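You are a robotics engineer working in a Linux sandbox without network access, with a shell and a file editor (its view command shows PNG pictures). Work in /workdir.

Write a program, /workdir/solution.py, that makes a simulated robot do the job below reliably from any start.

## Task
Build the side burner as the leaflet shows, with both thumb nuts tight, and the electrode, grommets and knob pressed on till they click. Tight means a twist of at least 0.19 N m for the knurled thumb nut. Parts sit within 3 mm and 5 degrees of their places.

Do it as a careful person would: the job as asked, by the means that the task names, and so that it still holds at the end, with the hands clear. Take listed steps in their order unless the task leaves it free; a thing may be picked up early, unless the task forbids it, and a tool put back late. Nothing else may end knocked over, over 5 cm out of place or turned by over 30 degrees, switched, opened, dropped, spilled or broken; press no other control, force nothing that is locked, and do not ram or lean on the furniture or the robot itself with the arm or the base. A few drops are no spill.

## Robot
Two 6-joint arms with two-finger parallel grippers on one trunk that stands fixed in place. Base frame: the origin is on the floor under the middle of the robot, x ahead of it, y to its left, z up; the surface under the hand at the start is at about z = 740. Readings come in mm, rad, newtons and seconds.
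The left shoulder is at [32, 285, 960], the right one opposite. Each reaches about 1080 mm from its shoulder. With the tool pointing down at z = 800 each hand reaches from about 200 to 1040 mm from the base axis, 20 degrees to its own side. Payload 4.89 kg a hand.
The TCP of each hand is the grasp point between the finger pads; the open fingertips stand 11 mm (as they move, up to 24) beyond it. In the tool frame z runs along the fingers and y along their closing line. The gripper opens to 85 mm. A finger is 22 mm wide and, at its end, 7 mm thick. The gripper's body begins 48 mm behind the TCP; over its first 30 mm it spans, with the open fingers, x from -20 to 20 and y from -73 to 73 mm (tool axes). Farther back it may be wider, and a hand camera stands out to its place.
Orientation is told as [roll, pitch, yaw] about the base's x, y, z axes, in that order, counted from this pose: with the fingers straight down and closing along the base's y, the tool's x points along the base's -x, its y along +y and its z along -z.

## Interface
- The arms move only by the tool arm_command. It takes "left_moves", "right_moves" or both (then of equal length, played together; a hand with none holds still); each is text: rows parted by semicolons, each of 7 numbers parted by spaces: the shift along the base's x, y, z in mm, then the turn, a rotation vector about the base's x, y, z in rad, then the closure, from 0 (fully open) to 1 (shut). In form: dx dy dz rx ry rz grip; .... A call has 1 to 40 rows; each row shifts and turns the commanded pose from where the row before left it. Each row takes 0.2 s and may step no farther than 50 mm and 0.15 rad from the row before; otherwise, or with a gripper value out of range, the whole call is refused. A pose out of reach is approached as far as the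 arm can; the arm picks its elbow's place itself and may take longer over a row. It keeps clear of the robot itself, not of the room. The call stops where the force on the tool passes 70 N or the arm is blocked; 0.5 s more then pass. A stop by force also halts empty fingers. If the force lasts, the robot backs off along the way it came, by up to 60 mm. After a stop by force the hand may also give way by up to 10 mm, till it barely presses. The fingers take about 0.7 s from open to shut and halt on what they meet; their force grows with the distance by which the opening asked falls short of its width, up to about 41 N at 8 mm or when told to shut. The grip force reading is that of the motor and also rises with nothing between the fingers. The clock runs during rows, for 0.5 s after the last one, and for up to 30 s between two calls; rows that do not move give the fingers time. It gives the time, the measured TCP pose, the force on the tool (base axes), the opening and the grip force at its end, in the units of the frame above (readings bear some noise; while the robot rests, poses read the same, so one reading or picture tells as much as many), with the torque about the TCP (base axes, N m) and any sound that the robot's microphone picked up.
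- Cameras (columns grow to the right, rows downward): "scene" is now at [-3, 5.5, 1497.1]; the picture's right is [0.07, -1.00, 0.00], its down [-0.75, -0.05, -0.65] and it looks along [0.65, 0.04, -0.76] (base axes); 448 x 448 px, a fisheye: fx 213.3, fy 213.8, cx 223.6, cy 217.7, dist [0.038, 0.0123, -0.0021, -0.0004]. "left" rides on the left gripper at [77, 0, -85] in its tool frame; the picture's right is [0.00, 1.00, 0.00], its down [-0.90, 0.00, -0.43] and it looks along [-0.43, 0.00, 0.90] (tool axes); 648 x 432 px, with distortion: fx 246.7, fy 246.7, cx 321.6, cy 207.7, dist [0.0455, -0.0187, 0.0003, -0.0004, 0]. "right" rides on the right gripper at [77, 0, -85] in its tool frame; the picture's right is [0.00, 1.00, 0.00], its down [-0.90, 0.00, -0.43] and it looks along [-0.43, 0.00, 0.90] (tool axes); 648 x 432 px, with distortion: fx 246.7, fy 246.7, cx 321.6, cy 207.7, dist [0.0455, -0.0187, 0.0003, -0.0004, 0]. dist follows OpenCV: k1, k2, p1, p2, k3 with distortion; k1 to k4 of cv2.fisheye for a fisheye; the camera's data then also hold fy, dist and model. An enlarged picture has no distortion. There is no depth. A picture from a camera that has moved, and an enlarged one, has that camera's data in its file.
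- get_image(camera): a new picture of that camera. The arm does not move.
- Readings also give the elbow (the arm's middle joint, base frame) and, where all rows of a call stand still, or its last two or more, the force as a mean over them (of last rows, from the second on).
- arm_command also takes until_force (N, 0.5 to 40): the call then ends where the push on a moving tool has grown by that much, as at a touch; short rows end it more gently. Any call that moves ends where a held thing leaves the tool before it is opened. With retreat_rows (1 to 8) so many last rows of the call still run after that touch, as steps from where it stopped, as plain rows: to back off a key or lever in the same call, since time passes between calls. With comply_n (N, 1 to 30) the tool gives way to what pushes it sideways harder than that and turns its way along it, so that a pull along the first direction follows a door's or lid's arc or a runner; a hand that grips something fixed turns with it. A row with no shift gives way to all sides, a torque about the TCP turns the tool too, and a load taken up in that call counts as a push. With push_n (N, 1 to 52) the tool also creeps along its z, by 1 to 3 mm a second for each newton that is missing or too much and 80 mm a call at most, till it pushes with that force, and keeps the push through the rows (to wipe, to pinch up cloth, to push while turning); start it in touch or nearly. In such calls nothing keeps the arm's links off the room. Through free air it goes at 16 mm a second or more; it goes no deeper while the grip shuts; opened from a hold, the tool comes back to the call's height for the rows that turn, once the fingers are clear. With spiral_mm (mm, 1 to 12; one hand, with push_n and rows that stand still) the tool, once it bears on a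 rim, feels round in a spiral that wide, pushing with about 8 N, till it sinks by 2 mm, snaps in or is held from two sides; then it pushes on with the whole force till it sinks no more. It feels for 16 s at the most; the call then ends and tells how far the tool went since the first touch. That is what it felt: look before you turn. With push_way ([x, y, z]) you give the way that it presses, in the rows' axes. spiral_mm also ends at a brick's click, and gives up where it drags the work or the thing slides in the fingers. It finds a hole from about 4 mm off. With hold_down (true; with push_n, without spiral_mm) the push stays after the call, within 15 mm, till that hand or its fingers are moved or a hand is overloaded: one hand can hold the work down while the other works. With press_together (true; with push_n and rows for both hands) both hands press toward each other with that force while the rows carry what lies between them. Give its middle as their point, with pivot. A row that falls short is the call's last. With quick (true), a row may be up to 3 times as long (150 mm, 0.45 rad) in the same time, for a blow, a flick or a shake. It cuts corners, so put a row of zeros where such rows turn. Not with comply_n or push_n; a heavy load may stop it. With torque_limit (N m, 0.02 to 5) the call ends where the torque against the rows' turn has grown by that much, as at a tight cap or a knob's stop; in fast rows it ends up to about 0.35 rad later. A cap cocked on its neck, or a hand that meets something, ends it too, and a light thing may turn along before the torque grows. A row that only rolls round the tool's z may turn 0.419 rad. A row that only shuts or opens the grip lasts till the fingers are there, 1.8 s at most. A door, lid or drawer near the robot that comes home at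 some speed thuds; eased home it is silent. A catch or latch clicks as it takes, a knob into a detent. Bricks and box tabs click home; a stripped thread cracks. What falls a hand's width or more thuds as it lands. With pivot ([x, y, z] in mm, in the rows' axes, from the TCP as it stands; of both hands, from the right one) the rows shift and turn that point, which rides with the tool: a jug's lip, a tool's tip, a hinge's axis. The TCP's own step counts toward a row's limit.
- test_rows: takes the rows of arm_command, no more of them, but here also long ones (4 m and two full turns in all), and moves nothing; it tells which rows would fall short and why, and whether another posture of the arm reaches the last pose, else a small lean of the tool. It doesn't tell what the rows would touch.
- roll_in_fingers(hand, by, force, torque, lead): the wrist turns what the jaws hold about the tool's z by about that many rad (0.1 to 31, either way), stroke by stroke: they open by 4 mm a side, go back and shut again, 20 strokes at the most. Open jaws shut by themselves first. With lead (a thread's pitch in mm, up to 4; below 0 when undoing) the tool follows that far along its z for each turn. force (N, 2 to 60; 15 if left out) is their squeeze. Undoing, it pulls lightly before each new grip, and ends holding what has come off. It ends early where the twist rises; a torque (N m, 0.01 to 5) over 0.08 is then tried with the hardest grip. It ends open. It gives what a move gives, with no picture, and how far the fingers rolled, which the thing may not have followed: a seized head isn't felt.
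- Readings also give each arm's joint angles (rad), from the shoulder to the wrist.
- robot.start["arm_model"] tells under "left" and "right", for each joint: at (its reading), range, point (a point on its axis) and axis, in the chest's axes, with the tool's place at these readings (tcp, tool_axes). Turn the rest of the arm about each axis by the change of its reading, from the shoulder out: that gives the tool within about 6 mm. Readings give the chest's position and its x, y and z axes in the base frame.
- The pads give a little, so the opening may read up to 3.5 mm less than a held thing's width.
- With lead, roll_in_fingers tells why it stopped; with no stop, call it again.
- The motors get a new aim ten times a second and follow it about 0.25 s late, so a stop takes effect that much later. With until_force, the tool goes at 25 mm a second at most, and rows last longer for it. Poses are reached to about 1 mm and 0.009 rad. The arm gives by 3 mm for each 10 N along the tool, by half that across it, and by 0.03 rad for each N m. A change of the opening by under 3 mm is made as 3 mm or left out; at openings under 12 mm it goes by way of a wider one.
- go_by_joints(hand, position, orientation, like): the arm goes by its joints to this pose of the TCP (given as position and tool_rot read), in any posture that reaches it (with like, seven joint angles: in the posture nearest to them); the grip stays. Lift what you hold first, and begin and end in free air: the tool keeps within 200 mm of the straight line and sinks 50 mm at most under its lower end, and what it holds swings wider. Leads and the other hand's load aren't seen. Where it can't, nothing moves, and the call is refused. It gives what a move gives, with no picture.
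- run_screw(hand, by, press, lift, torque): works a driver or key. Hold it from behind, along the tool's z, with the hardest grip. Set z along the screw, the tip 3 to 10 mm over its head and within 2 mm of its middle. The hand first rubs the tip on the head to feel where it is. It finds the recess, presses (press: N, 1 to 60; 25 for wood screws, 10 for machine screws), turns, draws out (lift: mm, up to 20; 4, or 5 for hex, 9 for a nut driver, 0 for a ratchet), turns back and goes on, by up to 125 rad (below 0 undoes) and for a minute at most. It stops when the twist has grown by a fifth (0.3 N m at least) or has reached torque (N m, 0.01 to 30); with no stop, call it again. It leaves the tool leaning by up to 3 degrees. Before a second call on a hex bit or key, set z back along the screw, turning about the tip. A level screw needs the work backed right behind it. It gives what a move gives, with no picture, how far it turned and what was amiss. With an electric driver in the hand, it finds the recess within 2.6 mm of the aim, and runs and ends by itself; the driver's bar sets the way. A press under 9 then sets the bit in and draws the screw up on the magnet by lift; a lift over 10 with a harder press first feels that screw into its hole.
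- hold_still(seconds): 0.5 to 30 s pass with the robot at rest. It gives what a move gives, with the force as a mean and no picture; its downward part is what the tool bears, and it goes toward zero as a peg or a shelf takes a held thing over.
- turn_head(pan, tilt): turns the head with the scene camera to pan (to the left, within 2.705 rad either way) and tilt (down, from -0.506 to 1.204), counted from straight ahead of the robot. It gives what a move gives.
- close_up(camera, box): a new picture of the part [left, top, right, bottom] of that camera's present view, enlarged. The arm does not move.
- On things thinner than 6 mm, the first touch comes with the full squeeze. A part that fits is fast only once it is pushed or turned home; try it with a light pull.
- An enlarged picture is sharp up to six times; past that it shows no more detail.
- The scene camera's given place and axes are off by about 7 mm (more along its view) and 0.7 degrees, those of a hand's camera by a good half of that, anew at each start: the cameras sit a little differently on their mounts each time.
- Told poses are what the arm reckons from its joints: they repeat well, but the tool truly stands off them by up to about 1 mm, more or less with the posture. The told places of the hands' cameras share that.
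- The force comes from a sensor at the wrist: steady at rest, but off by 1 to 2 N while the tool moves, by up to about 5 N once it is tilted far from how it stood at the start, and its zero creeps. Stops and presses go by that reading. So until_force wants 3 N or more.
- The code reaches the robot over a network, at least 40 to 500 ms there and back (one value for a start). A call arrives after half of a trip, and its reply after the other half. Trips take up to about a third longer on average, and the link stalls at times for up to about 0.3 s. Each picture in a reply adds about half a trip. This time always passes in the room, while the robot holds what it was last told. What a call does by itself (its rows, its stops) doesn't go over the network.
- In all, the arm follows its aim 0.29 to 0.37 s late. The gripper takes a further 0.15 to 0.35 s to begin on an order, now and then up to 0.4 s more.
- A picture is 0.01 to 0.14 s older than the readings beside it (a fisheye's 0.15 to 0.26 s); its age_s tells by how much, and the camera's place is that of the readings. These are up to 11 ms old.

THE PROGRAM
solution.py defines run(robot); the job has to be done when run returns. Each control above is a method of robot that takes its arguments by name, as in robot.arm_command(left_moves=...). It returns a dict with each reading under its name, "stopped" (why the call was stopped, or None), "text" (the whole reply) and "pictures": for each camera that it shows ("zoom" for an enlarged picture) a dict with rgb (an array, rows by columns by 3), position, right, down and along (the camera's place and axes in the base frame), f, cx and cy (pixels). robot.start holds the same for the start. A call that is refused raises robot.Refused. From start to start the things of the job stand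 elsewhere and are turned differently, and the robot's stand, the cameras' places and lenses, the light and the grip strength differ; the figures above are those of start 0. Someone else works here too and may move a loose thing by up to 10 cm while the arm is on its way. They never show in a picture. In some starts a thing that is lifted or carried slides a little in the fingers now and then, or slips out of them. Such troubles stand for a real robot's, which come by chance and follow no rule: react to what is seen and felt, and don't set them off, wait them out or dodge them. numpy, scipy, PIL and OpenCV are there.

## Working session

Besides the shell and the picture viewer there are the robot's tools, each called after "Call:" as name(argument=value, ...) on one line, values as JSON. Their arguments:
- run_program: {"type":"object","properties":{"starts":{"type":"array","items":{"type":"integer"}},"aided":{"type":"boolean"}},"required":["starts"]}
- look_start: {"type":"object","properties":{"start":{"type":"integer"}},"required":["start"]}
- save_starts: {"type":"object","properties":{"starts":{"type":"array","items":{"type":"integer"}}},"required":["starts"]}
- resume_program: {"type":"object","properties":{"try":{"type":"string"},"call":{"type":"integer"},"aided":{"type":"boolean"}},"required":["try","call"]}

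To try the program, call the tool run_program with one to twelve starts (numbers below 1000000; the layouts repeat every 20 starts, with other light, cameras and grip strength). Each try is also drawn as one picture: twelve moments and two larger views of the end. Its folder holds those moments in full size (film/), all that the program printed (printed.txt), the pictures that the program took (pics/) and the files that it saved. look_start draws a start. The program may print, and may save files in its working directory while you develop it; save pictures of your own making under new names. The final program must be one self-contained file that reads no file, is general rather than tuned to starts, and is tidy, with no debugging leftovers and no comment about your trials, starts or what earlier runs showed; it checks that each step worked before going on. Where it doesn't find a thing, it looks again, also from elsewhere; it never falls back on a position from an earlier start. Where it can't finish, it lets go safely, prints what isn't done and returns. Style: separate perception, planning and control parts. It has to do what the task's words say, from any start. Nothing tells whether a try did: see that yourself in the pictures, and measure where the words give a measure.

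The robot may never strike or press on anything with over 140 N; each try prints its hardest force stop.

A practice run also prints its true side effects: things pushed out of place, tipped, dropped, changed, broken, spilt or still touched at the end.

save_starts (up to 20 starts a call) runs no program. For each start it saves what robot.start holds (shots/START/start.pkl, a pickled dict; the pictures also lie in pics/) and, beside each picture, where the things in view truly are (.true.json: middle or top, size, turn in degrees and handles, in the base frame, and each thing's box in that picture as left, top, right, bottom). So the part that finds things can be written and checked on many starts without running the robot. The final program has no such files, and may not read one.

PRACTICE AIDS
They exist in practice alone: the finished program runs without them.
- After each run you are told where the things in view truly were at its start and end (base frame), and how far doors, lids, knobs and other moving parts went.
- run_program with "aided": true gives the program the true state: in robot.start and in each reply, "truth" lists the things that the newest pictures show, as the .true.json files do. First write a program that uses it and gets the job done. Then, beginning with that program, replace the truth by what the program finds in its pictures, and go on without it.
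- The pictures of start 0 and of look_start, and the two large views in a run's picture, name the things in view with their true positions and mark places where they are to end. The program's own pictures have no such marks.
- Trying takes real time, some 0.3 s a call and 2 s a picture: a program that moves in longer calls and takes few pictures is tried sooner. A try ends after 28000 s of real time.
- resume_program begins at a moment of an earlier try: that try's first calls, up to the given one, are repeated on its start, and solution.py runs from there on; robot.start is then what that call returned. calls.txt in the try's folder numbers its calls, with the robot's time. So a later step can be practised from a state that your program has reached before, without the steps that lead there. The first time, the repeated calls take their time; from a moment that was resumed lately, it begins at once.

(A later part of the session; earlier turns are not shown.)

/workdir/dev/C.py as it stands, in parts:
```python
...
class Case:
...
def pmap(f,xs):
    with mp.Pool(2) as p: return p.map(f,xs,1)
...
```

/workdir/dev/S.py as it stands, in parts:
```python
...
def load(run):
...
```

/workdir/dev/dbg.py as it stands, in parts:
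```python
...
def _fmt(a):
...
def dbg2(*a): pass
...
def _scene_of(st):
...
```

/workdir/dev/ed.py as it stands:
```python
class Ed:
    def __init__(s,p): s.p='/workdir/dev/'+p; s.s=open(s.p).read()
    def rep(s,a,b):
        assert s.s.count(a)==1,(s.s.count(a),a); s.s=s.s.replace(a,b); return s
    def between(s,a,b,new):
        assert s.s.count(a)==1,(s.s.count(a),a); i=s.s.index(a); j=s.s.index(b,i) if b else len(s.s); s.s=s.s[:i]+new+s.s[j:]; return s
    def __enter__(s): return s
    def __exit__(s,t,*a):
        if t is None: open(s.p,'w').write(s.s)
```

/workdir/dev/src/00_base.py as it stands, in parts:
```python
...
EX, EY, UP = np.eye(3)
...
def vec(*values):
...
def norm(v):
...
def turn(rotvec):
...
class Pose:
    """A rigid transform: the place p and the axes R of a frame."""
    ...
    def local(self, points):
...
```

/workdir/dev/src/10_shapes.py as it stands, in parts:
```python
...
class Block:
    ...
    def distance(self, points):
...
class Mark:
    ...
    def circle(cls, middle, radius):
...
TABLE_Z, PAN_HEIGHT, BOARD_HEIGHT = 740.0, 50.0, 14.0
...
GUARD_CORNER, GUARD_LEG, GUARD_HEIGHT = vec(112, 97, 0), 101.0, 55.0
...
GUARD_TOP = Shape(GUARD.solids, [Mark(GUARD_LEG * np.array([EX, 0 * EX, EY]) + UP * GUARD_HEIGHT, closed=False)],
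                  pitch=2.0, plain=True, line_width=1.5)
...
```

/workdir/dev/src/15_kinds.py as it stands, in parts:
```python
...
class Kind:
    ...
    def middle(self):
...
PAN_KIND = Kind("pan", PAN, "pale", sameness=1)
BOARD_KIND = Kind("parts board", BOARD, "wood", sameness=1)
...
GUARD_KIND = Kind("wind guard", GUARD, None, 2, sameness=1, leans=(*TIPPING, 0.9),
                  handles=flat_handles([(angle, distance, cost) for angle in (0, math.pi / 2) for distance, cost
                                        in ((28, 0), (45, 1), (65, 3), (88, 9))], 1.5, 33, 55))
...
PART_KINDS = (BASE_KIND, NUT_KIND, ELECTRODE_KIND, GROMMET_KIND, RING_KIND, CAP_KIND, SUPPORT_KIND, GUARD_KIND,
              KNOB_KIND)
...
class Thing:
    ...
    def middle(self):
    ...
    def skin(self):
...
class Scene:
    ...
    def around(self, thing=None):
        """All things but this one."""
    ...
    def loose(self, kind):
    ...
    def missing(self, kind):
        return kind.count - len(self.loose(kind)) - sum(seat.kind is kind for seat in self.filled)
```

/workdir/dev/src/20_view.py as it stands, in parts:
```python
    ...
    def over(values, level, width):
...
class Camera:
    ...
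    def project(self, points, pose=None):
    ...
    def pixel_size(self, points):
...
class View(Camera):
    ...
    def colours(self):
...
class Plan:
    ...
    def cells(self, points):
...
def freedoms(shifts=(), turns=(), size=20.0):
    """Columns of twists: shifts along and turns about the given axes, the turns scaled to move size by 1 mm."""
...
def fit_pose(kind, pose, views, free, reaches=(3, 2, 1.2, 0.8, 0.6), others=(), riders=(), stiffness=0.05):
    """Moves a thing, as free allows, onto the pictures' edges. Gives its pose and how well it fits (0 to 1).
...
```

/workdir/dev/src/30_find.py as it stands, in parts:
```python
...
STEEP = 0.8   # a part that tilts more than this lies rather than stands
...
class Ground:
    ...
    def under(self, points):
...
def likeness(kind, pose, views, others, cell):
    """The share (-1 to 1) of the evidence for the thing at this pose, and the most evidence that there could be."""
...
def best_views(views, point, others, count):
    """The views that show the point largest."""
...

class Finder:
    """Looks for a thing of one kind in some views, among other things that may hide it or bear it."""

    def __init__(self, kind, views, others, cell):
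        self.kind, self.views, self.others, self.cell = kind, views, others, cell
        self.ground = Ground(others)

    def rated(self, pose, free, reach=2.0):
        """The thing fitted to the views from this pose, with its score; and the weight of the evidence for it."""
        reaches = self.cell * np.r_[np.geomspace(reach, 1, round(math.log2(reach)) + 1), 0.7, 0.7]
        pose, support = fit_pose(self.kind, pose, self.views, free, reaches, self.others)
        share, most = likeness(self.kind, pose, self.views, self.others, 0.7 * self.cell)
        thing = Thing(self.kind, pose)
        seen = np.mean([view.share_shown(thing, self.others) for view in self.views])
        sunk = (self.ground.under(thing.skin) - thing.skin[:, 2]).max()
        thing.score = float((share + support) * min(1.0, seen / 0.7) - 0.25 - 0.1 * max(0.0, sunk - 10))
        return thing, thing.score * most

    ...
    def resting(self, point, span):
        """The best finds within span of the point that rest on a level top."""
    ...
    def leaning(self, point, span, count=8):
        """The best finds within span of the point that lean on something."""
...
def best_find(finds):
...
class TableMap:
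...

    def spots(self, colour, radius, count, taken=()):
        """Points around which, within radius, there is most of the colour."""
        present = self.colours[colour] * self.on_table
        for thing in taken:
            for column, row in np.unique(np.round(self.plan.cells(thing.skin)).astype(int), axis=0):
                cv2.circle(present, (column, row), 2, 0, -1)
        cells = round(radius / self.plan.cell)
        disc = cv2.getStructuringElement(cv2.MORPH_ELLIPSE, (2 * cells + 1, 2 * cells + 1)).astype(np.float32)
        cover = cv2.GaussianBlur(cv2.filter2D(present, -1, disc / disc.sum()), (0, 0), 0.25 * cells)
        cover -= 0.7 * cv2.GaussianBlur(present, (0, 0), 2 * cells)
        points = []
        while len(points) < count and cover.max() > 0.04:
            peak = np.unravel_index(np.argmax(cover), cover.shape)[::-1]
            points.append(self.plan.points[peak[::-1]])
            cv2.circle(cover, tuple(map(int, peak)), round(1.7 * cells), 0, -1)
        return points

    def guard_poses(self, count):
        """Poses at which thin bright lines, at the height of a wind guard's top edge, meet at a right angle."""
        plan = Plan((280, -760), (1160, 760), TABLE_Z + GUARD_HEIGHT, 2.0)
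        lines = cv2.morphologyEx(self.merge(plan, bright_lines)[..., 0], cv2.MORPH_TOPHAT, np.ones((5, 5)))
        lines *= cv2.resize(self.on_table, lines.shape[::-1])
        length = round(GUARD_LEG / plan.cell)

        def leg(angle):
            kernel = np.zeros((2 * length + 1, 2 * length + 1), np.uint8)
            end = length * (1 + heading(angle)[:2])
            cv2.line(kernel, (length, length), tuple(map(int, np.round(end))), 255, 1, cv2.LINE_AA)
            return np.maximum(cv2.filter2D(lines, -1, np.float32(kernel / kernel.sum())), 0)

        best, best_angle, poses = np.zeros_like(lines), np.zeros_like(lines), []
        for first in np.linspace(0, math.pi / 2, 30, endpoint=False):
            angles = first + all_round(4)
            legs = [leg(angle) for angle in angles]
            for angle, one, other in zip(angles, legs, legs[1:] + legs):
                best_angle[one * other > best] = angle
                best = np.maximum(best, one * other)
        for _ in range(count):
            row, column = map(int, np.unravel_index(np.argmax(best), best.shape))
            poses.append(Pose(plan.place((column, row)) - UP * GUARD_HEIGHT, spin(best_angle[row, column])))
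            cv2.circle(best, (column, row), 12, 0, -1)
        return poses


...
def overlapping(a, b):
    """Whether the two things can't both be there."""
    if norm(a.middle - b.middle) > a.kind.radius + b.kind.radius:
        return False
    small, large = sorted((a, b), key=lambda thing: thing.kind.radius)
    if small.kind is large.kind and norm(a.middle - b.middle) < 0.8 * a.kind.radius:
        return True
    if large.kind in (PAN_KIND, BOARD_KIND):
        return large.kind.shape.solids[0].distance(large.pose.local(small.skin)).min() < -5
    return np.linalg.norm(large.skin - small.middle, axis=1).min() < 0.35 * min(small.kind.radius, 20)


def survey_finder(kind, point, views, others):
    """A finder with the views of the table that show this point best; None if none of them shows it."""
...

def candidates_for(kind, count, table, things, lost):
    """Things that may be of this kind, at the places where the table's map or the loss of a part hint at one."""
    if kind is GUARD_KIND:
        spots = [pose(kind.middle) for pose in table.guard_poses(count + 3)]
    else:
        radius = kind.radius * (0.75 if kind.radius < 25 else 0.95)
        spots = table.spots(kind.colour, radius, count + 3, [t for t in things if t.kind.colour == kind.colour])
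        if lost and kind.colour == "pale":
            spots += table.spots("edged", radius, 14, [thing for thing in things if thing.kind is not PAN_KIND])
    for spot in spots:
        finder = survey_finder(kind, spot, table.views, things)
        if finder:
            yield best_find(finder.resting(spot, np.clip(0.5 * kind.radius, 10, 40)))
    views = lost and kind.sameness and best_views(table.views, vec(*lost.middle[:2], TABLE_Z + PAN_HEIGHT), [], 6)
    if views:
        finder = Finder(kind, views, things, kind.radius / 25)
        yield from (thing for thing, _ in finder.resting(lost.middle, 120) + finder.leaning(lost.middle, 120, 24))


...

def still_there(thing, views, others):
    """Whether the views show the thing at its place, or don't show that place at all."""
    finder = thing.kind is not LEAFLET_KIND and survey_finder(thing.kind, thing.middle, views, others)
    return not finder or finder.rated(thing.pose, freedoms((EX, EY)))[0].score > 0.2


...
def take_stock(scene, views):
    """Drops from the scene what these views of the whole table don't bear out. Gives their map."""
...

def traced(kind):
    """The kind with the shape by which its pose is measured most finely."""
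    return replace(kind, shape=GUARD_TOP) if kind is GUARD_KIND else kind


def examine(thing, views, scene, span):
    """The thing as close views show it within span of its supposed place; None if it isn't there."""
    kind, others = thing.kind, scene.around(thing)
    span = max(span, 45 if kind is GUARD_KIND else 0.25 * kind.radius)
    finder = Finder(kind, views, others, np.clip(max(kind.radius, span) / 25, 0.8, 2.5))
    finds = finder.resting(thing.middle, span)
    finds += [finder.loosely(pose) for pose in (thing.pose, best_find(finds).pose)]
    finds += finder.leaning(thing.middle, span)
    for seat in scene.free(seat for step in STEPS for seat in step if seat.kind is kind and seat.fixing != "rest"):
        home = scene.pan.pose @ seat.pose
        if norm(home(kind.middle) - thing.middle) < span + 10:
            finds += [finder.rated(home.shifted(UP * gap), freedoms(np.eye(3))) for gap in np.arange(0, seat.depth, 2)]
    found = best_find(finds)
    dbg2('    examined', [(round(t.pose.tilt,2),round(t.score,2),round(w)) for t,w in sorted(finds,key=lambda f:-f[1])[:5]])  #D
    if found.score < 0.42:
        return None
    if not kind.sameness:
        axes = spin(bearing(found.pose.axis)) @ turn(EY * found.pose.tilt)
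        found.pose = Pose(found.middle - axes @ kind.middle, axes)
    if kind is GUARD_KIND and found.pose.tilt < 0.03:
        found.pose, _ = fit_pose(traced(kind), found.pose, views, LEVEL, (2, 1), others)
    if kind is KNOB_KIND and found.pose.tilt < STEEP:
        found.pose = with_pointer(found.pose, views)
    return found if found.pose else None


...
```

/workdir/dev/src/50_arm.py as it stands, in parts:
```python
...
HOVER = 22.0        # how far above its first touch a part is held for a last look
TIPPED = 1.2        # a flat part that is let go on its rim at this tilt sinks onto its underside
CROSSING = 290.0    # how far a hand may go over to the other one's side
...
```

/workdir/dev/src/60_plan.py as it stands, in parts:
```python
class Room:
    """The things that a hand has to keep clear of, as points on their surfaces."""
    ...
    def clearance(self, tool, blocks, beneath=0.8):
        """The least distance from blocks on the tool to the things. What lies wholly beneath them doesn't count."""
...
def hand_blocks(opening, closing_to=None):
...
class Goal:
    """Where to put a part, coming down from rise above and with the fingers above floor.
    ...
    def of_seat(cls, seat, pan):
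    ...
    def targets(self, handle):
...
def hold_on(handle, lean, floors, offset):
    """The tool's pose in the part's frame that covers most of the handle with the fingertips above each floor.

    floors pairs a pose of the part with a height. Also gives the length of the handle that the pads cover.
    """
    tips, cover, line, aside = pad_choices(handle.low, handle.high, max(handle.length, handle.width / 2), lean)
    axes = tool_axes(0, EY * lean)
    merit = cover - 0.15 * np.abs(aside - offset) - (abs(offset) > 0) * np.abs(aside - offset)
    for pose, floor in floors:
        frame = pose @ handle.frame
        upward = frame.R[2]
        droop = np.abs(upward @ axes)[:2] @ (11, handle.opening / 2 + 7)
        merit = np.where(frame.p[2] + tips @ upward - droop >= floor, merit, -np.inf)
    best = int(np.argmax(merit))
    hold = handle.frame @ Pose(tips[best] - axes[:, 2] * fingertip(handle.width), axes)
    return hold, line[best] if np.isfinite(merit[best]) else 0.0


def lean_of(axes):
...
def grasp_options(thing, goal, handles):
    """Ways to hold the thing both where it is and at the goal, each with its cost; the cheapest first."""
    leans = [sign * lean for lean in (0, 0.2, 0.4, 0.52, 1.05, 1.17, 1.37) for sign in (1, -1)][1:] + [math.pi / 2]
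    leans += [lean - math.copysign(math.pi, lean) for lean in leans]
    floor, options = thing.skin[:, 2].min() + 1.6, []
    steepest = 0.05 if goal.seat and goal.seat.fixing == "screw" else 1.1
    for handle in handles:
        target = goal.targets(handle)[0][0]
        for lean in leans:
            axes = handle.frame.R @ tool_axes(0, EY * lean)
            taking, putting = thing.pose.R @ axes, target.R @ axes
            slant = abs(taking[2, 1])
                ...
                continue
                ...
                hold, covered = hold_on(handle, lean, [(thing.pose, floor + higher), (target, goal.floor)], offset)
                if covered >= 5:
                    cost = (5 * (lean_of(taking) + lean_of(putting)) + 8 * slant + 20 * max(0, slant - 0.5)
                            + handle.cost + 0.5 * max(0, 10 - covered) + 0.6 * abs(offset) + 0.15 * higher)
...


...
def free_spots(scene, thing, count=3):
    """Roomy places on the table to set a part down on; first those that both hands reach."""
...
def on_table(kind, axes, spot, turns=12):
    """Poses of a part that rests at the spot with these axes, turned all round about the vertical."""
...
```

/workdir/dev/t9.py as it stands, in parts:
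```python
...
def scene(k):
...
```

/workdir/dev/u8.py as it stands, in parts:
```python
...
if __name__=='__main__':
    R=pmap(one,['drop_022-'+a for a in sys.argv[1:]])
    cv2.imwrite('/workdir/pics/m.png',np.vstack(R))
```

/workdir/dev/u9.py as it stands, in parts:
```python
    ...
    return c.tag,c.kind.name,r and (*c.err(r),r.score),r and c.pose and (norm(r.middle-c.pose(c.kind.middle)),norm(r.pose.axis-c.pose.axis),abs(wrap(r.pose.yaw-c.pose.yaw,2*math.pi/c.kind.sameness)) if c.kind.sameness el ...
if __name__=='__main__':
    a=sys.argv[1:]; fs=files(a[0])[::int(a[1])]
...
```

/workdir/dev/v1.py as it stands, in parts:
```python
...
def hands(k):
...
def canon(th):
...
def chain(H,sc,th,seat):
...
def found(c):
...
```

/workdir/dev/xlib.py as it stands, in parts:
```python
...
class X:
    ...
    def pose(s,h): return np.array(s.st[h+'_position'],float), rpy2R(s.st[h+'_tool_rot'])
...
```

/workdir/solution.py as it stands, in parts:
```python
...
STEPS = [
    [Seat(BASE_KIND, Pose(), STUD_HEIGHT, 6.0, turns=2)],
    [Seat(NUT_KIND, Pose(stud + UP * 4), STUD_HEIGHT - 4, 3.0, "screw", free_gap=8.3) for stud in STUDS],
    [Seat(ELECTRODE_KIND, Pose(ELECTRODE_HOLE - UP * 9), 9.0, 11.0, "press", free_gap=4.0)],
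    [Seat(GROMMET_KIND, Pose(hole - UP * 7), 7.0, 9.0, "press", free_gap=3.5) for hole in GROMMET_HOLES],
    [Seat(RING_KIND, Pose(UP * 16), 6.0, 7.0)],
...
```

```bash
cd /workdir/dev; cat > /tmp/e3.py <<'EOF'
from ed import Ed
with Ed('src/30_find.py') as e:
    e.between('def candidates_for(','def still_there','''def hinted_finds(kind, count, table, things, lost):
    """Things that may be of this kind, at the places where the table's map hints at one."""
    if kind is GUARD_KIND:
        spots = [pose(kind.middle) for pose in table.guard_poses(count + 3)]
    else:
        radius = kind.radius * (0.75 if kind.radius < 25 else 0.95)
        spots = table.spots(kind.colour, radius, count + 3, [t for t in things if t.kind.colour == kind.colour])
        if lost and kind.colour == "pale":
            spots += table.spots("edged", radius, 14, [thing for thing in things if thing.kind is not PAN_KIND])
    finders = [(spot, survey_finder(kind, spot, table.views, things)) for spot in spots]
    return [best_find(finder.resting(spot, np.clip(0.5 * kind.radius, 10, 40))) for spot, finder in finders if finder]


def fallen_finds(lost, table, things):
    """Things that may be the large part that was lost, in any posture near where it fell."""
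    kind, spot = lost.kind, vec(*lost.middle[:2], TABLE_Z + PAN_HEIGHT)
    finder = Finder(kind, best_views(table.views, spot, [], 5), things, kind.radius / 25)
    return [thing for thing, _ in finder.resting(spot, 120) + finder.leaning(spot, 120, 24)] if finder.views else []


def find_things(scene, table, mistaken=()):
    """Adds the things that are missing to the scene, as far as they can be found, and gives them.

    Finds like the mistaken ones are passed over.
    """
    def possible(thing):
        return thing.score > 0.1 and not any(overlapping(thing, other) for other in (*scene.around(), *mistaken))

    known = len(scene.others)
    for kind in sorted(filter(scene.missing, (BOARD_KIND, *PART_KINDS)), key=lambda kind: -kind.radius):
        lost = scene.lost if scene.lost and scene.lost.kind is kind else None
        finds = hinted_finds(kind, scene.missing(kind), table, scene.around(), lost)
        if lost and kind.sameness and not any(thing.score > 0.7 and possible(thing) for thing in finds):
            finds += fallen_finds(lost, table, scene.around())
        for thing in finds:
            thing.score += 0.2 * bool(lost and norm((thing.middle - lost.middle)[:2]) < 150)
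        for thing in sorted(finds, key=lambda thing: -thing.score):
            dbg2('   ',kind.name,thing.middle,round(thing.pose.tilt,2),round(thing.score,2))  #D
            if scene.missing(kind) and possible(thing):
                scene.others.append(thing)
    return scene.others[known:]


''')
with Ed('src/15_kinds.py') as e:
    e.rep("return kind.count - len(self.loose(kind)) - sum(seat.kind is kind for seat in self.filled)","return max(0, kind.count - len(self.loose(kind)) - sum(seat.kind is kind for seat in self.filled))")
EOF
PYTHONPATH=. python /tmp/e3.py; sleep 120; cat /tmp/u7.out
```

```text
PAN 022-200_123 nut z747 T0 (array([ 0.647, -1.699,  0.   ]), -7.771270772205519e-05, 0.3940370792287877, array([0., 0., 0.]))
PAN 022-200_1330 guar z792 T25 (array([ 0.794, -0.357,  0.   ]), -0.0029509176358712974, 0.3849520485556475, array([72.,  0.,  0.]))
022-200_1330 guar z792 T25 False [] (array([ 916., -405.,  768.]), 0.0, 0.83) 136
PAN 022-202_1031 guar z767 T0 (array([-0.06 , -0.396,  0.   ]), 0.00012228925698432036, 0.3659167705759877, array([ -4., -48.,   0.]))
022-202_1031 guar z767 T0 True (2, 0.03, 0.82) (array([ 817., -392.,  817.]), 0.72, 0.59) 80
PAN 022-202_1100 knob z753 T0 (array([ 0.934, -0.094,  0.   ]), 0.000531748270343968, 0.35168162310012957, array([  0., -32.,   0.]))
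PAN 022-202_785 ring z749 T0 (array([-1.386,  1.311,  0.   ]), -0.004890425186213854, 0.4228714130764684, array([64.,  4.,  0.]))
PAN 022-203_1342 supp z767 T0 (array([-0.684, -1.486,  0.   ]), 0.0007368529469173879, 0.3865657476649942, array([0., 0., 0.]))
PAN 022-203_1429 guar z767 T0 (array([0.386, 0.347, 0.   ]), 0.0034063195150877412, 0.3579014941807021, array([ 0., 20.,  0.]))
PAN 022-203_1498 knob z753 T0 (array([0.259, 0.468, 0.   ]), -0.0009717504315969183, 0.36050668100936395, array([20., 60.,  0.]))
PAN 022-203_905 grom z749 T0 (array([-0.964, -1.439,  0.   ]), 0.0026465359438210267, 0.377081260344363, array([0., 0., 0.]))
022-204_1065 guar z767 T0 False (2, 0.01, 1.06) (array([ 820., -353.,  768.]), 0.0, 0.65) 118
022-204_256 nut z797 T0 False (6, 0.0, 0.1) (array([841.,  59., 806.]), 1.57, 0.06) 43
022-207_1282 guar z767 T0 True (2, 0.0, 0.9) (array([ 652., -221.,  806.]), 0.29, 0.66) 121
PAN 022-210_524 grom z749 T0 (array([-1.209, -1.51 ,  0.   ]), -0.0035241390281521845, 0.3941073786316744, array([0., 0., 0.]))
PAN 022-212_1239 supp z822 T0 (array([ 1.846, -0.241,  0.   ]), -0.003349727843867223, 0.33823518701445215, array([0., 0., 0.]))
022-212_390 elec z796 T90 True (0, 1.57, 0.42) (array([1075., -284.,  746.]), 1.57, 0.29) 36
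PAN 022-214_1015 guar z767 T0 (array([-0.096, -0.163,  0.   ]), 0.0013496312595957516, 0.4017247359430593, array([76., -4.,  0.]))
022-214_1015 guar z767 T0 True (3, 0.06, 0.59) (array([ 645., -481.,  768.]), 0.0, 0.78) 96
PAN 022-214_1084 guar z767 T0 (array([0.28 , 0.493, 0.   ]), 0.001547335279090012, 0.40184887550238557, array([ 4., 48.,  0.]))
022-214_1084 guar z767 T0 False (3, 0.12, 0.75) (array([ 734., -489.,  790.]), 0.44, 0.5) 66
022-214_125 nut z761 T0 False [] (array([649., -62., 802.]), 1.57, 0.18) 39
ok 74 79 time 55.36479948140398 306.12804889678955
burner base 1 [-4.48] -4.48
burner cap 55 [0.81, 0.81, 0.82, 0.84, 0.84, 0.85] 0.97
electrode 33 [-0.61, -0.59, -0.54, -0.44, 0.68, 0.7] 0.9
flame ring 46 [0.74, 0.76, 0.81, 0.82, 0.84, 0.88] 1.05
grommet 141 [-0.63, 0.38, 0.49, 0.5, 0.54, 0.73] 1.17
knob 74 [0.62, 0.62, 0.66, 0.66, 0.67, 0.67] 0.83
pan support 60 [0.66, 0.76, 0.77, 0.78, 0.78, 0.83] 0.975
parts board 79 [-1.79, -1.79, -1.78, -1.78, -1.77, -1.77] 1.3
thumb nut 27 [0.41, 0.48, 0.56, 0.67, 0.69, 0.72] 0.92
wind guard 139 [-0.94, -0.26, 0.19, 0.31, 0.32, 0.36] 0.62
```

```bash
cd /workdir/dev; cat > /tmp/e4.py <<'EOF'
from ed import Ed
with Ed('src/30_find.py') as e:
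    e.rep('''        sunk = (self.ground.under(thing.skin) - thing.skin[:, 2]).max()
''','''        sunk = max(TABLE_Z - thing.skin[:, 2].min(), *(depth_in(other, thing) for other in self.others))
''')
    e.rep('''class Finder:''','''def depth_in(slab, thing):
    """How deep the thing reaches into the pan or the board; 0 for anything else."""
    if slab.kind not in (PAN_KIND, BOARD_KIND):
        return 0.0
    return -slab.kind.shape.solids[0].distance(slab.pose.local(thing.skin)).min()


class Finder:''')
    e.rep('''        return large.kind.shape.solids[0].distance(large.pose.local(small.skin)).min() < -5
''','''        return depth_in(large, small) > 10
''')
EOF
PYTHONPATH=. python /tmp/e4.py; cat > u10.py <<'EOF'
from C import *
import S
def one(n):
    c=Case('drop_022-'+n); sc=c.scene; sc.lost=Thing(c.kind,Pose(vec(*c.d['at'])-c.kind.middle)); V=c.survey; log=[]
    S.dbg2=lambda *a:log.append(a[2:]) if 'pan' not in a[0] and a[1]==c.kind.name else None
    o=f"{c.tag} true {c.centre} lost {sc.lost.middle.round()} before {[t.middle.round() for t in sc.loose(c.kind)]}\n"
    tb=take_stock(sc,V); o+=f"  kept {[t.middle.round() for t in sc.loose(c.kind)]}"; new=find_things(sc,tb)
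    o+=f" new {[(t.kind.name,t.middle.round()) for t in new]}\n  {[(a.round(),b,d) for a,b,d in log[:4]]}".replace('array','').replace('np.float64','')
    th=Thing(c.kind,Pose(c.centre-c.kind.middle)); sc.others=[t for t in sc.others if t not in new]+[th]; r=examine(th,c.close[:2],sc,10); sc.others.remove(th)
    fd=survey_finder(c.kind,r.middle,V,sc.around()); t,w=fd.rated(r.pose,freedoms((EX,EY))); o+=f"\n  at truth: {t.score:.2f} shift {(t.middle-r.middle).round(1)} likeness {likeness(c.kind,t.pose,fd.views,fd.others,0.7*fd.cell)} overlaps {[x.kind.name for x in sc.around() if overlapping(t,x)]}"
    ims=[]
    for v in fd.views[:3]:
        q=int(max(30,1.6*c.kind.radius/float(v.pixel_size(r.middle)))); im=cv2.copyMakeBorder(v.rgb[...,::-1],600,600,600,600,0); u,w=(v.project(r.middle)+600).astype(int)
        ims.append(cv2.resize(im[w-q:w+q,u-q:u+q],(170,170),interpolation=cv2.INTER_CUBIC))
    return o,np.hstack(ims+[np.zeros((170,170,3),np.uint8)]*(3-len(ims)))
if __name__=='__main__':
    R=pmap(one,sys.argv[1:]); print(*[r[0] for r in R],sep='\n'); I=[r[1] for r in R]; I+=[0*I[0]]*(len(I)%2)
    cv2.imwrite('/workdir/pics/m.png',np.vstack([np.hstack(I[i:i+2]) for i in range(0,len(I),2)]))
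EOF
time python u10.py 200_1330 204_1065 214_1084 214_125 204_256 214_1015
```

```text
022-200_1330 guar z792 T25 true [763. -62. 792.] lost [687.   3. 896.] before [array([ 916., -404.,  768.])]
  kept [array([ 916., -404.,  768.])] new [('wind guard', ([649.,  33., 768.])), ('grommet', ([670., -48., 749.]))]
  [(([ 916., -405.,  768.]), 0.0, 0.83), (([ 916., -405.,  768.]), 0.0, 0.83), (([ 916., -405.,  768.]), 0.0, 0.82), (([649.,  33., 768.]), 0.0, 0.53)]
  at truth: 0.57 shift [ 1.  -1.6  0. ] likeness (0.6363534140697082, 843.7212776702847) overlaps []
022-204_1065 guar z767 T0 true [ 787. -199.  767.] lost [ 789. -197.  798.] before [array([ 819., -353.,  768.])]
  kept [array([ 819., -353.,  768.])] new [('wind guard', ([ 731., -255.,  797.]))]
  [(([ 786., -199.,  766.]), 0.01, 1.06), (([ 786., -199.,  766.]), 0.02, 1.05), (([ 786., -199.,  766.]), 0.01, 1.05), (([ 785., -199.,  768.]), 0.0, 1.02)]
  at truth: 0.77 shift [-0.7 -0.9  0. ] likeness (0.6152005906462863, 1118.4871334539603) overlaps ['electrode']
022-214_1084 guar z767 T0 true [ 633. -481.  767.] lost [ 646. -481.  867.] before []
  kept [] new [('wind guard', ([ 633., -483.,  768.]))]
  [(([ 633., -483.,  768.]), 0.0, 0.92), (([ 632., -483.,  768.]), 0.0, 0.9), (([ 726., -507.,  768.]), 0.0, 0.29)]
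  at truth: 0.71 shift [ 1.6 -1.2  0. ] likeness (0.531717578741102, 862.5234396885904) overlaps []
022-214_125 nut z761 T0 true [ 604. -145.  761.] lost [636. -91. 832.] before [array([ 859., -207.,  748.])]
  kept [array([ 859., -207.,  748.])] new [('thumb nut', ([ 604., -144.,  762.]))]
  [(([ 604., -144.,  762.]), 0.0, 1.11), (([649., -62., 802.]), 1.57, 0.18), (([592.,  23., 809.]), 1.57, -0.08), (([653., -61., 798.]), 3.14, -0.09)]
  at truth: 0.91 shift [0.2 0.5 0. ] likeness (0.6808755037763138, 1156.868824581718) overlaps []
022-204_256 nut z797 T0 true [831. -82. 797.] lost [805. -30. 851.] before []
  kept [] new [('thumb nut', ([846.,  59., 802.]))]
  [(([846.,  59., 802.]), 1.57, 0.13), (([828., -77., 797.]), 0.0, 0.1), (([916., 240., 752.]), 1.57, 0.03), (([774., -85., 802.]), 1.57, 0.01)]
  at truth: 0.72 shift [0.3 0.1 0. ] likeness (0.49697695879199105, 599.5609129716884) overlaps []
022-214_1015 guar z767 T0 true [ 862. -278.  767.] lost [ 801. -195.  897.] before [array([ 645., -481.,  768.])]
  kept [array([ 645., -481.,  768.])] new [('wind guard', ([ 862., -279.,  764.])), ('burner cap', ([687.,  54., 832.]))]
  [(([ 645., -481.,  768.]), 0.0, 0.78), (([ 862., -279.,  764.]), 0.06, 0.59), (([ 862., -277.,  768.]), 0.0, 0.57), (([ 862., -278.,  768.]), 0.0, 0.56)]
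  at truth: 0.36 shift [0.2 0.5 0. ] likeness (0.3187243971873893, 1102.510317503018) overlaps []
real	4m4.715s
user	6m52.638s
sys	0m8.579s
```

View /workdir/pics/m.png

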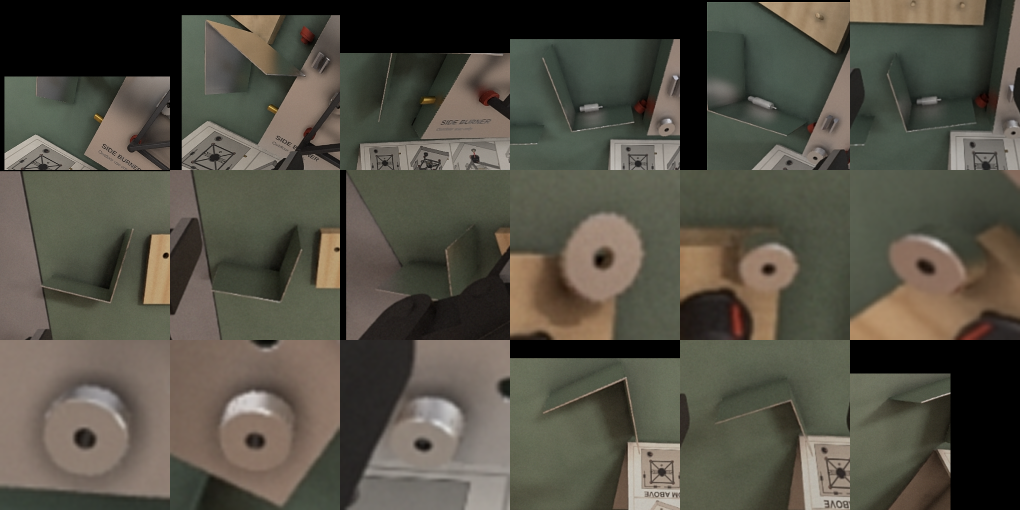

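```bash
cd /workdir/dev; cat > /tmp/e5.py <<'EOF'
from ed import Ed
with Ed('src/30_find.py') as e:
    e.rep('''    return np.linalg.norm(large.skin - small.middle, axis=1).min() < 0.35 * min(small.kind.radius, 20)
''','''    least = 2.5 if large.kind is GUARD_KIND else 0.35 * min(small.kind.radius, 16)
    return np.linalg.norm(large.skin - small.middle, axis=1).min() < least
''')
    e.rep('''        thing = Thing(self.kind, pose)
        seen =''','''        if self.kind is GUARD_KIND and pose.tilt < STEEP:
            _, top = fit_pose(traced(self.kind), pose, self.views, free, reaches[-2:], self.others, stiffness=1.0)
            dbg2('pan top',round(share,2),round(support,2),round(top,2),pose(self.kind.middle).round(),round(pose.tilt,2))  #D
            support = 0.5 * support + top - 0.25
        thing = Thing(self.kind, pose)
        seen =''')
    e.between('def traced(','def examine(','')
    e.rep('def depth_in(','''def traced(kind):
    """The kind with the shape by which its pose is measured most finely."""
    return replace(kind, shape=GUARD_TOP) if kind is GUARD_KIND else kind


def depth_in(''')
    e.between('''    def spots(self''','''        cells = round(radius''','''    def without(self, plan, image, things):
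        """The image, drawn on the plan, with the places of the things wiped out."""
        image = image * cv2.resize(self.on_table, image.shape[::-1])
        for thing in things:
            for column, row in np.unique(np.round(plan.cells(thing.skin)).astype(int), axis=0):
                cv2.circle(image, (column, row), 2, 0, -1)
        return image

    def spots(self, colour, radius, count, taken):
        """Points around which, within radius, there is most of the colour, apart from the things taken."""
        present = self.without(self.plan, self.colours[colour], taken)
''')
    e.rep("def guard_poses(self, count):","def guard_poses(self, count, taken):")
    e.rep("        lines *= cv2.resize(self.on_table, lines.shape[::-1])\n        length = round(GUARD_LEG / plan.cell)","        lines, length = self.without(plan, lines, taken), round(GUARD_LEG / plan.cell)")
    e.between('''    if kind is GUARD_KIND:
        spots = [pose''','def fallen_finds','''    alike, finds = [thing for thing in things if thing.kind.colour == kind.colour], []
    if kind is GUARD_KIND:
        spots = [pose(kind.middle) for pose in table.guard_poses(count + 3, alike)]
    else:
        radius = kind.radius * (0.75 if kind.radius < 25 else 0.95)
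        spots = table.spots(kind.colour, radius, count + 3, alike)
        if lost and kind.colour == "pale":
            spots += table.spots("edged", radius, 14, [thing for thing in things if thing.kind is not PAN_KIND])
    for spot in spots:
        finder, span = survey_finder(kind, spot, table.views, things), np.clip(0.5 * kind.radius, 16, 40)
        if finder:
            leaning = finder.leaning(spot, span) if lost and kind.sameness else []
            finds.append(best_find(finder.resting(spot, span) + leaning))
    return finds


''')
with Ed('u10.py') as e:
    e.rep("S.dbg2=lambda *a:log.append(a[2:]) if","tops=[]; S.dbg2=lambda *a:tops.append(a[1:]) if 'top' in a[0] else log.append(a[2:]) if")
    e.rep("    ims=[]\n","    ims=[]; o+='\\n  tops '+_fmt([tops[-1]]+sorted(tops,key=lambda a:-a[0]-a[1])[:30:5] if tops else '')\n")
EOF
PYTHONPATH=. python /tmp/e5.py; time python u10.py 200_1330 204_1065 204_256 214_1015 207_1282 202_1031
```

```text
022-200_1330 guar z792 T25 true [763. -62. 792.] lost [687.   3. 896.] before [array([ 916., -404.,  768.])]
  kept [array([ 916., -404.,  768.])] new [('wind guard', ([764., -62., 792.])), ('grommet', ([670., -48., 749.]))]
  [(([764., -62., 792.]), 0.46, 1.02), (([897.,  49., 827.]), 0.83, 0.29), (([834., -77., 814.]), 0.99, -0.19)]
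  at truth: 0.40 shift [ 1.  -1.6  0. ] likeness (0.6363534140697082, 843.7212776702847) overlaps []
  tops ((0.64 0.35 0.23 [764.0 -62.0 791.0] 0.45) (0.73 0.42 0.61 [763.0 -61.0 791.0] 0.45) (0.64 0.4 0.47 [764.0 -62.0 792.0] 0.46) (0.28 0.29 0. [896.0 69.0 831.0] 0.77) (0.04 0.21 0. [802.0 -69.0 791.0] 0.07) (-0.05 0.23 0.14 [783.0 -67.0 777.0] 0.57) (-0.22 0.13 0.26 [773.0 -66.0 768.0] 0.))
022-204_1065 guar z767 T0 true [ 787. -199.  767.] lost [ 789. -197.  798.] before [array([ 819., -353.,  768.])]
  kept [array([ 819., -353.,  768.])] new [('wind guard', ([ 785., -199.,  768.]))]
  [(([ 785., -199.,  768.]), 0.0, 1.35), (([ 786., -198.,  768.]), 0.0, 1.34), (([ 785., -199.,  768.]), 0.0, 1.33), (([ 885., -182.,  768.]), 0.0, 0.55)]
  at truth: 0.99 shift [-1.7 -0.5  0. ] likeness (0.6321808788710356, 1133.053971291221) overlaps []
  tops ((0.63 0.41 0.66 [786.0 -198.0 765.0] 0.) (0.73 0.6 0.88 [787.0 -198.0 765.0] 0.) (0.67 0.47 0.8 [786.0 -199.0 765.0] 0.01) (0.65 0.47 0.74 [785.0 -198.0 769.0] 0.09) (0.65 0.43 0.79 [785.0 -199.0 768.0] 0.) (0.63 0.43 0.74 [785.0 -198.0 769.0] 0.08) (0.59 0.42 0.79 [784.0 -198.0 768.0] 0.))
022-204_256 nut z797 T0 true [831. -82. 797.] lost [805. -30. 851.] before []
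  kept [] new [('thumb nut', ([831., -83., 797.]))]
  [(([831., -83., 797.]), 0.0, 0.92), (([921., 240., 752.]), 1.57, 0.24), (([846.,  59., 802.]), 1.57, 0.13), (([774., -85., 802.]), 1.57, 0.01)]
  at truth: 0.72 shift [0.3 0.1 0. ] likeness (0.49697695879199105, 599.5609129716884) overlaps []
  tops ((0.7 0.44 0.72 [820.0 -354.0 768.0] 0.) (0.7 0.44 0.72 [820.0 -354.0 768.0] 0.))
022-214_1015 guar z767 T0 true [ 862. -278.  767.] lost [ 801. -195.  897.] before [array([ 645., -481.,  768.])]
  kept [array([ 645., -481.,  768.])] new [('wind guard', ([ 862., -279.,  764.])), ('burner cap', ([687.,  54., 832.]))]
  [(([ 862., -279.,  764.]), 0.06, 0.92), (([ 862., -279.,  765.]), 0.05, 0.89), (([ 863., -278.,  765.]), 0.04, 0.85), (([ 862., -278.,  768.]), 0.0, 0.85)]
  at truth: 0.64 shift [0.2 0.5 0. ] likeness (0.3187243971873893, 1102.510317503018) overlaps []
  tops ((0.32 0.29 0.68 [862.0 -278.0 768.0] 0.) (0.6 0.49 0.83 [862.0 -278.0 768.0] 0.) (0.37 0.34 0.37 [870.0 -276.0 795.0] 0.57) (0.31 0.29 0.68 [862.0 -278.0 768.0] 0.) (0.29 0.29 0.74 [862.0 -278.0 766.0] 0.04) (0.29 0.28 0.68 [862.0 -277.0 768.0] 0.) (0.26 0.28 0.74 [863.0 -277.0 767.0] 0.04))
022-207_1282 guar z767 T0 true [ 673. -269.  767.] lost [ 695. -249.  896.] before []
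  kept [] new [('wind guard', ([ 672., -270.,  768.])), ('thumb nut', ([773., -57., 752.])), ('grommet', ([547., -49., 800.]))]
  [(([ 672., -270.,  768.]), 0.0, 1.03), (([ 674., -271.,  768.]), 0.0, 0.97), (([ 674., -271.,  768.]), 0.0, 0.97), (([ 770., -297.,  768.]), 0.0, 0.28)]
  at truth: 0.74 shift [ 0.7 -0.1  0. ] likeness (0.4951558599669157, 1191.8116613068948) overlaps []
  tops ((0.5 0.38 0.56 [674.0 -271.0 768.0] 0.) (0.84 0.57 0.95 [674.0 -270.0 765.0] 0.01) (0.5 0.38 0.56 [674.0 -271.0 768.0] 0.) (0.46 0.33 0.71 [672.0 -270.0 768.0] 0.) (0.22 0.38 0.1 [656.0 -244.0 793.0] 0.31) (0.2 0.34 0.1 [660.0 -249.0 781.0] 0.29) (0.13 0.33 0.07 [653.0 -272.0 801.0] 0.6))
022-202_1031 guar z767 T0 true [ 837. -380.  767.] lost [ 840. -376.  798.] before []
  kept [] new [('wind guard', ([ 835., -381.,  768.])), ('thumb nut', ([834., -21., 752.]))]
  [(([ 835., -381.,  768.]), 0.0, 1.03), (([ 835., -381.,  768.]), 0.0, 1.03), (([ 835., -381.,  768.]), 0.0, 1.02)]
  at truth: 0.80 shift [-1.1 -1.3  0. ] likeness (0.3685823559073367, 1167.1257598331295) overlaps []
  tops ((0.37 0.39 0.73 [834.0 -381.0 768.0] 0.) (0.85 0.53 0.95 [837.0 -379.0 764.0] 0.) (0.84 0.52 0.96 [837.0 -379.0 765.0] 0.01) (0.44 0.43 0.74 [836.0 -381.0 766.0] 0.02) (0.39 0.39 0.74 [835.0 -381.0 768.0] 0.) (0.36 0.39 0.74 [834.0 -381.0 768.0] 0.) (0.31 0.35 0.7 [835.0 -385.0 769.0] 0.12))
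real	4m5.784s
user	7m36.201s
sys	0m8.245s
```

```bash
cd /workdir/dev; time python v1.py
```

```text
022-200_1087 cap z747 T180 l4(0.0,0.0)->T3.1 l4(0.0,0.0)->T3.1 l4(0.0,0.0)->T3.1 l4(0.0,0.0)->T3.1 l4(0.0,0.0)->T3.1 l4(0.0,0.0)->T3.1
022-200_626 grom z749 T90 r15(0.5,1.1)->T0.0 l3(0.0,0.0)
022-200_817 grom z749 T90 l19(0.0,0.0)M->T1.6 l15(0.5,1.1)->T0.0 l3(0.0,0.0)
022-202_361 elec z746 T90 <wind guard>r4(0.0,0.0)->T0.0 32s r15(0.5,1.1)
022-202_854 cap z747 T180 l4(0.0,0.0)->T3.1 l4(0.0,0.0)->T3.1 l4(0.0,0.0)->T3.1 l4(0.0,0.0)->T3.1 l4(0.0,0.0)->T3.1 l4(0.0,0.0)->T3.1
022-203_482 elec z796 T90 r39(1.1,1.1)->T1.6 r12(0.5,1.1)
022-203_812 grom z749 T90 r15(1.1,0.5)->T0.0 l4(0.0,0.0)
022-204_441 elec z746 T90 <wind guard>r3(0.0,0.0)->T0.0 30s l22(0.5,1.1)
022-204_816 grom z749 T90 r34(0.2,0.2)M->T1.6 8s r15(0.5,1.1)->T0.0 l3(0.0,0.0)
022-206_745 ring z749 T180 l3(0.0,0.0)->T3.1 l2(0.0,0.0)->T3.1 l2(0.0,0.0)->T3.1 l2(0.0,0.0)->T3.1 l2(0.0,0.0)->T3.1 l2(0.0,0.0)->T3.1
022-206_822 cap z747 T180 l4(0.0,0.0)->T3.1 l4(0.0,0.0)->T3.1 l4(0.0,0.0)->T3.1 l4(0.0,0.0)->T3.1 l4(0.0,0.0)->T3.1 l4(0.0,0.0)->T3.1
022-210_196 nut z747 T0 <grommet>r3(0.0,0.0)->T0.0 33s NONE
022-212_124 nut z797 T180 r23(1.1,0.5)->T1.6 l14(0.5,1.1)->T0.0 l3(0.0,0.0)
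022-212_552 grom z749 T90 l15(0.5,1.1)->T0.0 r3(0.0,0.0)
022-214_197 nut z747 T180 r5(0.0,0.0)->T3.1 13s l23(1.1,0.5)->T1.6 r14(0.5,1.1)->T0.0 l3(0.0,0.0)
022-214_446 grom z749 T90 r14(0.5,1.1)->T0.0 r3(0.0,0.0)
022-214_533 grom z749 T90 r17(0.5,1.1)->T0.0 l4(0.0,0.0)
022-214_620 grom z749 T90 r5(0.0,0.0)->T1.6 r14(0.5,1.1)->T0.0 l4(0.0,0.0)
022-214_743 cap z747 T180 l4(0.0,0.0)->T3.1 l4(0.0,0.0)->T3.1 l4(0.0,0.0)->T3.1 l4(0.0,0.0)->T3.1 l4(0.0,0.0)->T3.1 l4(0.0,0.0)->T3.1
73 79
real	5m47.144s
user	10m49.443s
sys	0m12.848s
```

```bash
cd /workdir/dev; cat > v2.py <<'EOF'
from v1 import *
c=Case('drop_022-200_1087'); sc=c.scene; c.others=[t for t in c.others if t.kind is not c.kind]; th=found(c); H=hands(0); spot=free_spots(sc,th)[0]; print(spot,th.middle)
room=Room(sc.around(th))
for tip in (1.2,1.3):
  for roll in (0,math.pi):
    g=Goal(dict.fromkeys(on_table(th.kind,turn(EY*tip),spot),0.0),roll=roll); op=grasp_options(th,g,th.kind.handles[:1]); print(tip,roll,len(op))
    for cost,h,hold in op[:3]:
        a=th.pose@hold; b=g.targets(h)[0][0]@hold
        print('  ',round(cost,1),round(lean_of(a.R),2),round(lean_of(b.R),2),a.p[2].round(1),b.p[2].round(1),a.R[2,0].round(2),[round(Room([sc.pan]).clearance(Pose((300,900,p.p[2]),p.R),hand_blocks(h.opening,h.width)),1) for p in (a,b)],min(bl.distance(hold.local(th.kind.shape.skin)).min() for bl in hand_blocks(h.opening)).round(1))
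h=th.kind.handles[0]
for lean in (2.09,-2.09,1.97,-1.97,2.2,2.3):
    hold,cov=hold_on(h,lean,[(th.pose,741.6)],0); print(lean,cov,(th.pose@hold).p-th.middle)
c=Case('drop_022-210_196'); sc=c.scene; th=found(c); print(th.middle,sc.pan.pose.local(th.middle),[(o.kind.name,o.pose.local(th.middle).round(),cdist(o.skin,th.skin).min().round(1)) for o in sc.around(th) if cdist(o.skin,th.skin).min()<60])
EOF
python v2.py
```

```text
[460.  40. 740.] [582.669 382.654 747.5  ]
1.2 0 0
1.2 3.141592653589793 0
1.3 0 0
1.3 3.141592653589793 0
2.09 0.0 [ 0.    25.922 13.676]
-2.09 0.0 [  0.    -25.939  13.676]
1.97 0.0 [ 0.    20.958 12.079]
-1.97 0.0 [  0.    -20.975  12.079]
2.2 0.0 [ 0.    23.757 14.476]
2.3 0.0 [ 0.    19.533 15.492]
[ 640.275 -169.716  747.5  ] [ 199.633 -162.031  -42.366] [('pan', array([ 200., -162.,  -42.]), np.float64(58.6)), ('parts board', array([91., 68.,  8.]), np.float64(1.4)), ('grommet', array([ 50., -23.,   8.]), np.float64(34.1)), ('grommet', array([-2., 30.,  8.]), np.float64(9.5))]
```

```bash
cd /workdir/dev; cat > /tmp/e6.py <<'EOF'
from ed import Ed
with Ed('src/60_plan.py') as e:
    e.rep("    merit = cover - 0.15 * np.abs(aside - offset) - (abs(offset) > 0) * np.abs(aside - offset)\n","    merit = np.where(line >= 5, cover - (1.15 if offset else 0.15) * np.abs(aside - offset), -np.inf)\n")
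    e.rep("                if covered >= 5:\n","                if covered:\n")
EOF
PYTHONPATH=. python /tmp/e6.py; cat >> v2.py <<'EOF'
print('board',sc.loose(BOARD_KIND)[0].pose.p,sc.loose(BOARD_KIND)[0].pose.yaw,[(t.kind.name,t.middle.round()) for t in sc.others if norm(t.middle-th.middle)<150])
sc.others=[o for o in sc.others if o is th or not o.kind.handles or norm(o.middle-th.middle)>40]; room=Room(sc.around(th))
g=Goal.of_seat(STEPS[1][0],sc.pan.pose); R=sorted(((room.clearance(th.pose@hold,hand_blocks(h.opening,h.width)),cost,h.frame.yaw,hold.p) for cost,h,hold in grasp_options(th,g,th.kind.handles)),key=lambda x:-x[0])
for r in R[:4]: print(r)
EOF
python v2.py
```

```text
[460.  40. 740.] [582.669 382.654 747.5  ]
1.2 0 3
   11.6 1.05 0.89 761.2 773.7 0.87 [30.0, np.float64(-1.2)] 5.0
   15.1 1.05 0.89 761.2 774.2 0.87 [30.0, np.float64(-0.8)] 5.0
   15.1 1.05 0.89 761.2 774.2 0.87 [30.0, np.float64(-0.8)] 5.0
1.2 3.141592653589793 3
   11.6 1.05 0.89 761.2 773.7 -0.87 [np.float64(-32.2), 30.0] 5.0
   15.1 1.05 0.89 761.2 774.2 -0.87 [np.float64(-32.2), 30.0] 5.0
   15.1 1.05 0.89 761.2 774.2 -0.87 [np.float64(-32.2), 30.0] 5.0
1.3 0 3
   11.1 1.05 0.79 761.2 776.2 0.87 [30.0, 30.0] 5.0
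   14.6 1.05 0.79 761.2 776.6 0.87 [30.0, 30.0] 5.0
   14.6 1.05 0.79 761.2 776.6 0.87 [30.0, 30.0] 5.0
1.3 3.141592653589793 3
   11.1 1.05 0.79 761.2 776.2 -0.87 [np.float64(-32.2), 30.0] 5.0
   14.6 1.05 0.79 761.2 776.6 -0.87 [np.float64(-32.2), 30.0] 5.0
   14.6 1.05 0.79 761.2 776.6 -0.87 [np.float64(-32.2), 30.0] 5.0
2.09 6.125 [ 0.    11.922 13.676]
-2.09 6.125 [  0.    -11.939  13.676]
1.97 6.5625 [ 0.    13.458 12.079]
-1.97 6.5625 [  0.    -13.475  12.079]
2.2 5.25 [ 0.    10.757 14.476]
2.3 5.25 [ 0.     9.033 15.492]
[ 640.275 -169.716  747.5  ] [ 199.633 -162.031  -42.366] [('pan', array([ 200., -162.,  -42.]), np.float64(58.6)), ('parts board', array([91., 68.,  8.]), np.float64(1.4)), ('grommet', array([ 50., -23.,   8.]), np.float64(34.1)), ('grommet', array([-2., 30.,  8.]), np.float64(9.5))]
board [ 708.509 -260.498  740.   ] 1.570967604793562 [('parts board', array([ 709., -260.,  753.])), ('knob', array([583., -76., 753.])), ('electrode', array([ 544., -262.,  746.])), ('grommet', array([ 590., -147.,  750.])), ('grommet', array([ 642., -200.,  750.])), ('thumb nut', array([ 640., -170.,  748.]))]
(6.714259068025058, np.float64(3.0), 0.0, array([-4.5  ,  0.   , 27.613]))
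(6.714259068025054, np.float64(3.0), 3.141592653589793, array([-4.5  ,  0.   , 27.613]))
(2.214259068025058, np.float64(0.0), 0.0, array([ 0.   ,  0.   , 27.613]))
(2.2142590680250542, np.float64(0.0), 3.141592653589793, array([ 0.   ,  0.   , 27.613]))
```

```bash
cd /workdir/dev; sed -i 's/^TIPPED = 1.2        #/TIPPED = 1.26       #/' src/50_arm.py; cat > v3.py <<'EOF'
# planner test on the first scenes of the layouts
from v1 import *
def first_scene(k):
    for d in sorted(_g.glob('/workdir/runs/0*_start*'))[::-1]:
        if int(d.split('start')[-1])%20==k:
            st=sorted(_g.glob(d+'/state_*.pkl'),key=lambda f:int(f.split('_')[-1][:-4]))
            if st:
                s=pickle.load(open(st[0],'rb'))
                if not s['filled'] and len(s['others'])==16: return _scene_of(s)
def one(k):
    H=hands(k); sc=first_scene(k); out=f'L{k}'; t0=time.time()
    if sc is None: return out+' no scene'
    for t in sc.others: canon(t)
    for seat in _SEATS:
        th=min(sc.loose(seat.kind),key=lambda t:norm(t.middle-sc.pan.pose(seat.pose.p))); ok,o=chain(H,sc,th,seat)
        if not ok or o.count('(')>1 or float(re.findall(r'[lr](\d+)',o)[0])>9: out+=' |'+th.kind.name.split()[-1][:4]+o
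        sc.others.remove(th); sc.filled.append(seat)
    return out+f' total {time.time()-t0:.0f}s'
if __name__=='__main__':
    print(*pmap(one,[int(a) for a in sys.argv[1:]] or range(20)),sep='\n')
EOF
time python v1.py 200_1087 202_854 206_745 206_822 214_743; time python v3.py
```

```text
022-200_1087 cap z747 T180 l19(1.1,0.8)->T1.3 l5(0.0,0.0)
022-202_854 cap z747 T180 l19(1.0,0.8)->T1.3 l5(0.0,0.0)
022-206_745 ring z749 T180 r16(1.1,0.8)->T1.3 l3(0.0,0.0)
022-206_822 cap z747 T180 l19(1.0,0.8)->T1.3 9s l5(0.0,0.0)
022-214_743 cap z747 T180 l20(1.1,0.8)->T1.3 l5(0.0,0.0)
5 5
real	0m16.385s
user	0m28.040s
sys	0m0.570s
multiprocessing.pool.RemoteTraceback: 
"""
Traceback (most recent call last):
  File "/workdir/dev/v3.py", line 11, in one
    H=hands(k); sc=first_scene(k); out=f'L{k}'; t0=time.time()
                   ~~~~~~~~~~~^^^
  File "/workdir/dev/v3.py", line 4, in first_scene
    for d in sorted(_g.glob('/workdir/runs/0*_start*'))[::-1]:
                    ^^
NameError: name '_g' is not defined
"""

The above exception was the direct cause of the following exception:

Traceback (most recent call last):
  File "/workdir/dev/v3.py", line 20, in <module>
    print(*pmap(one,[int(a) for a in sys.argv[1:]] or range(20)),sep='\n')
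           ~~~~^^^^^^^^^^^^^^^^^^^^^^^^^^^^^^^^^^^^^^^^^^^^^^^^^
  File "/workdir/dev/C.py", line 22, in pmap
    with mp.Pool(2) as p: return p.map(f,xs,1)
                                 ~~~~~^^^^^^^^
NameError: name '_g' is not defined

real	0m0.365s
user	0m0.510s
sys	0m0.076s
```

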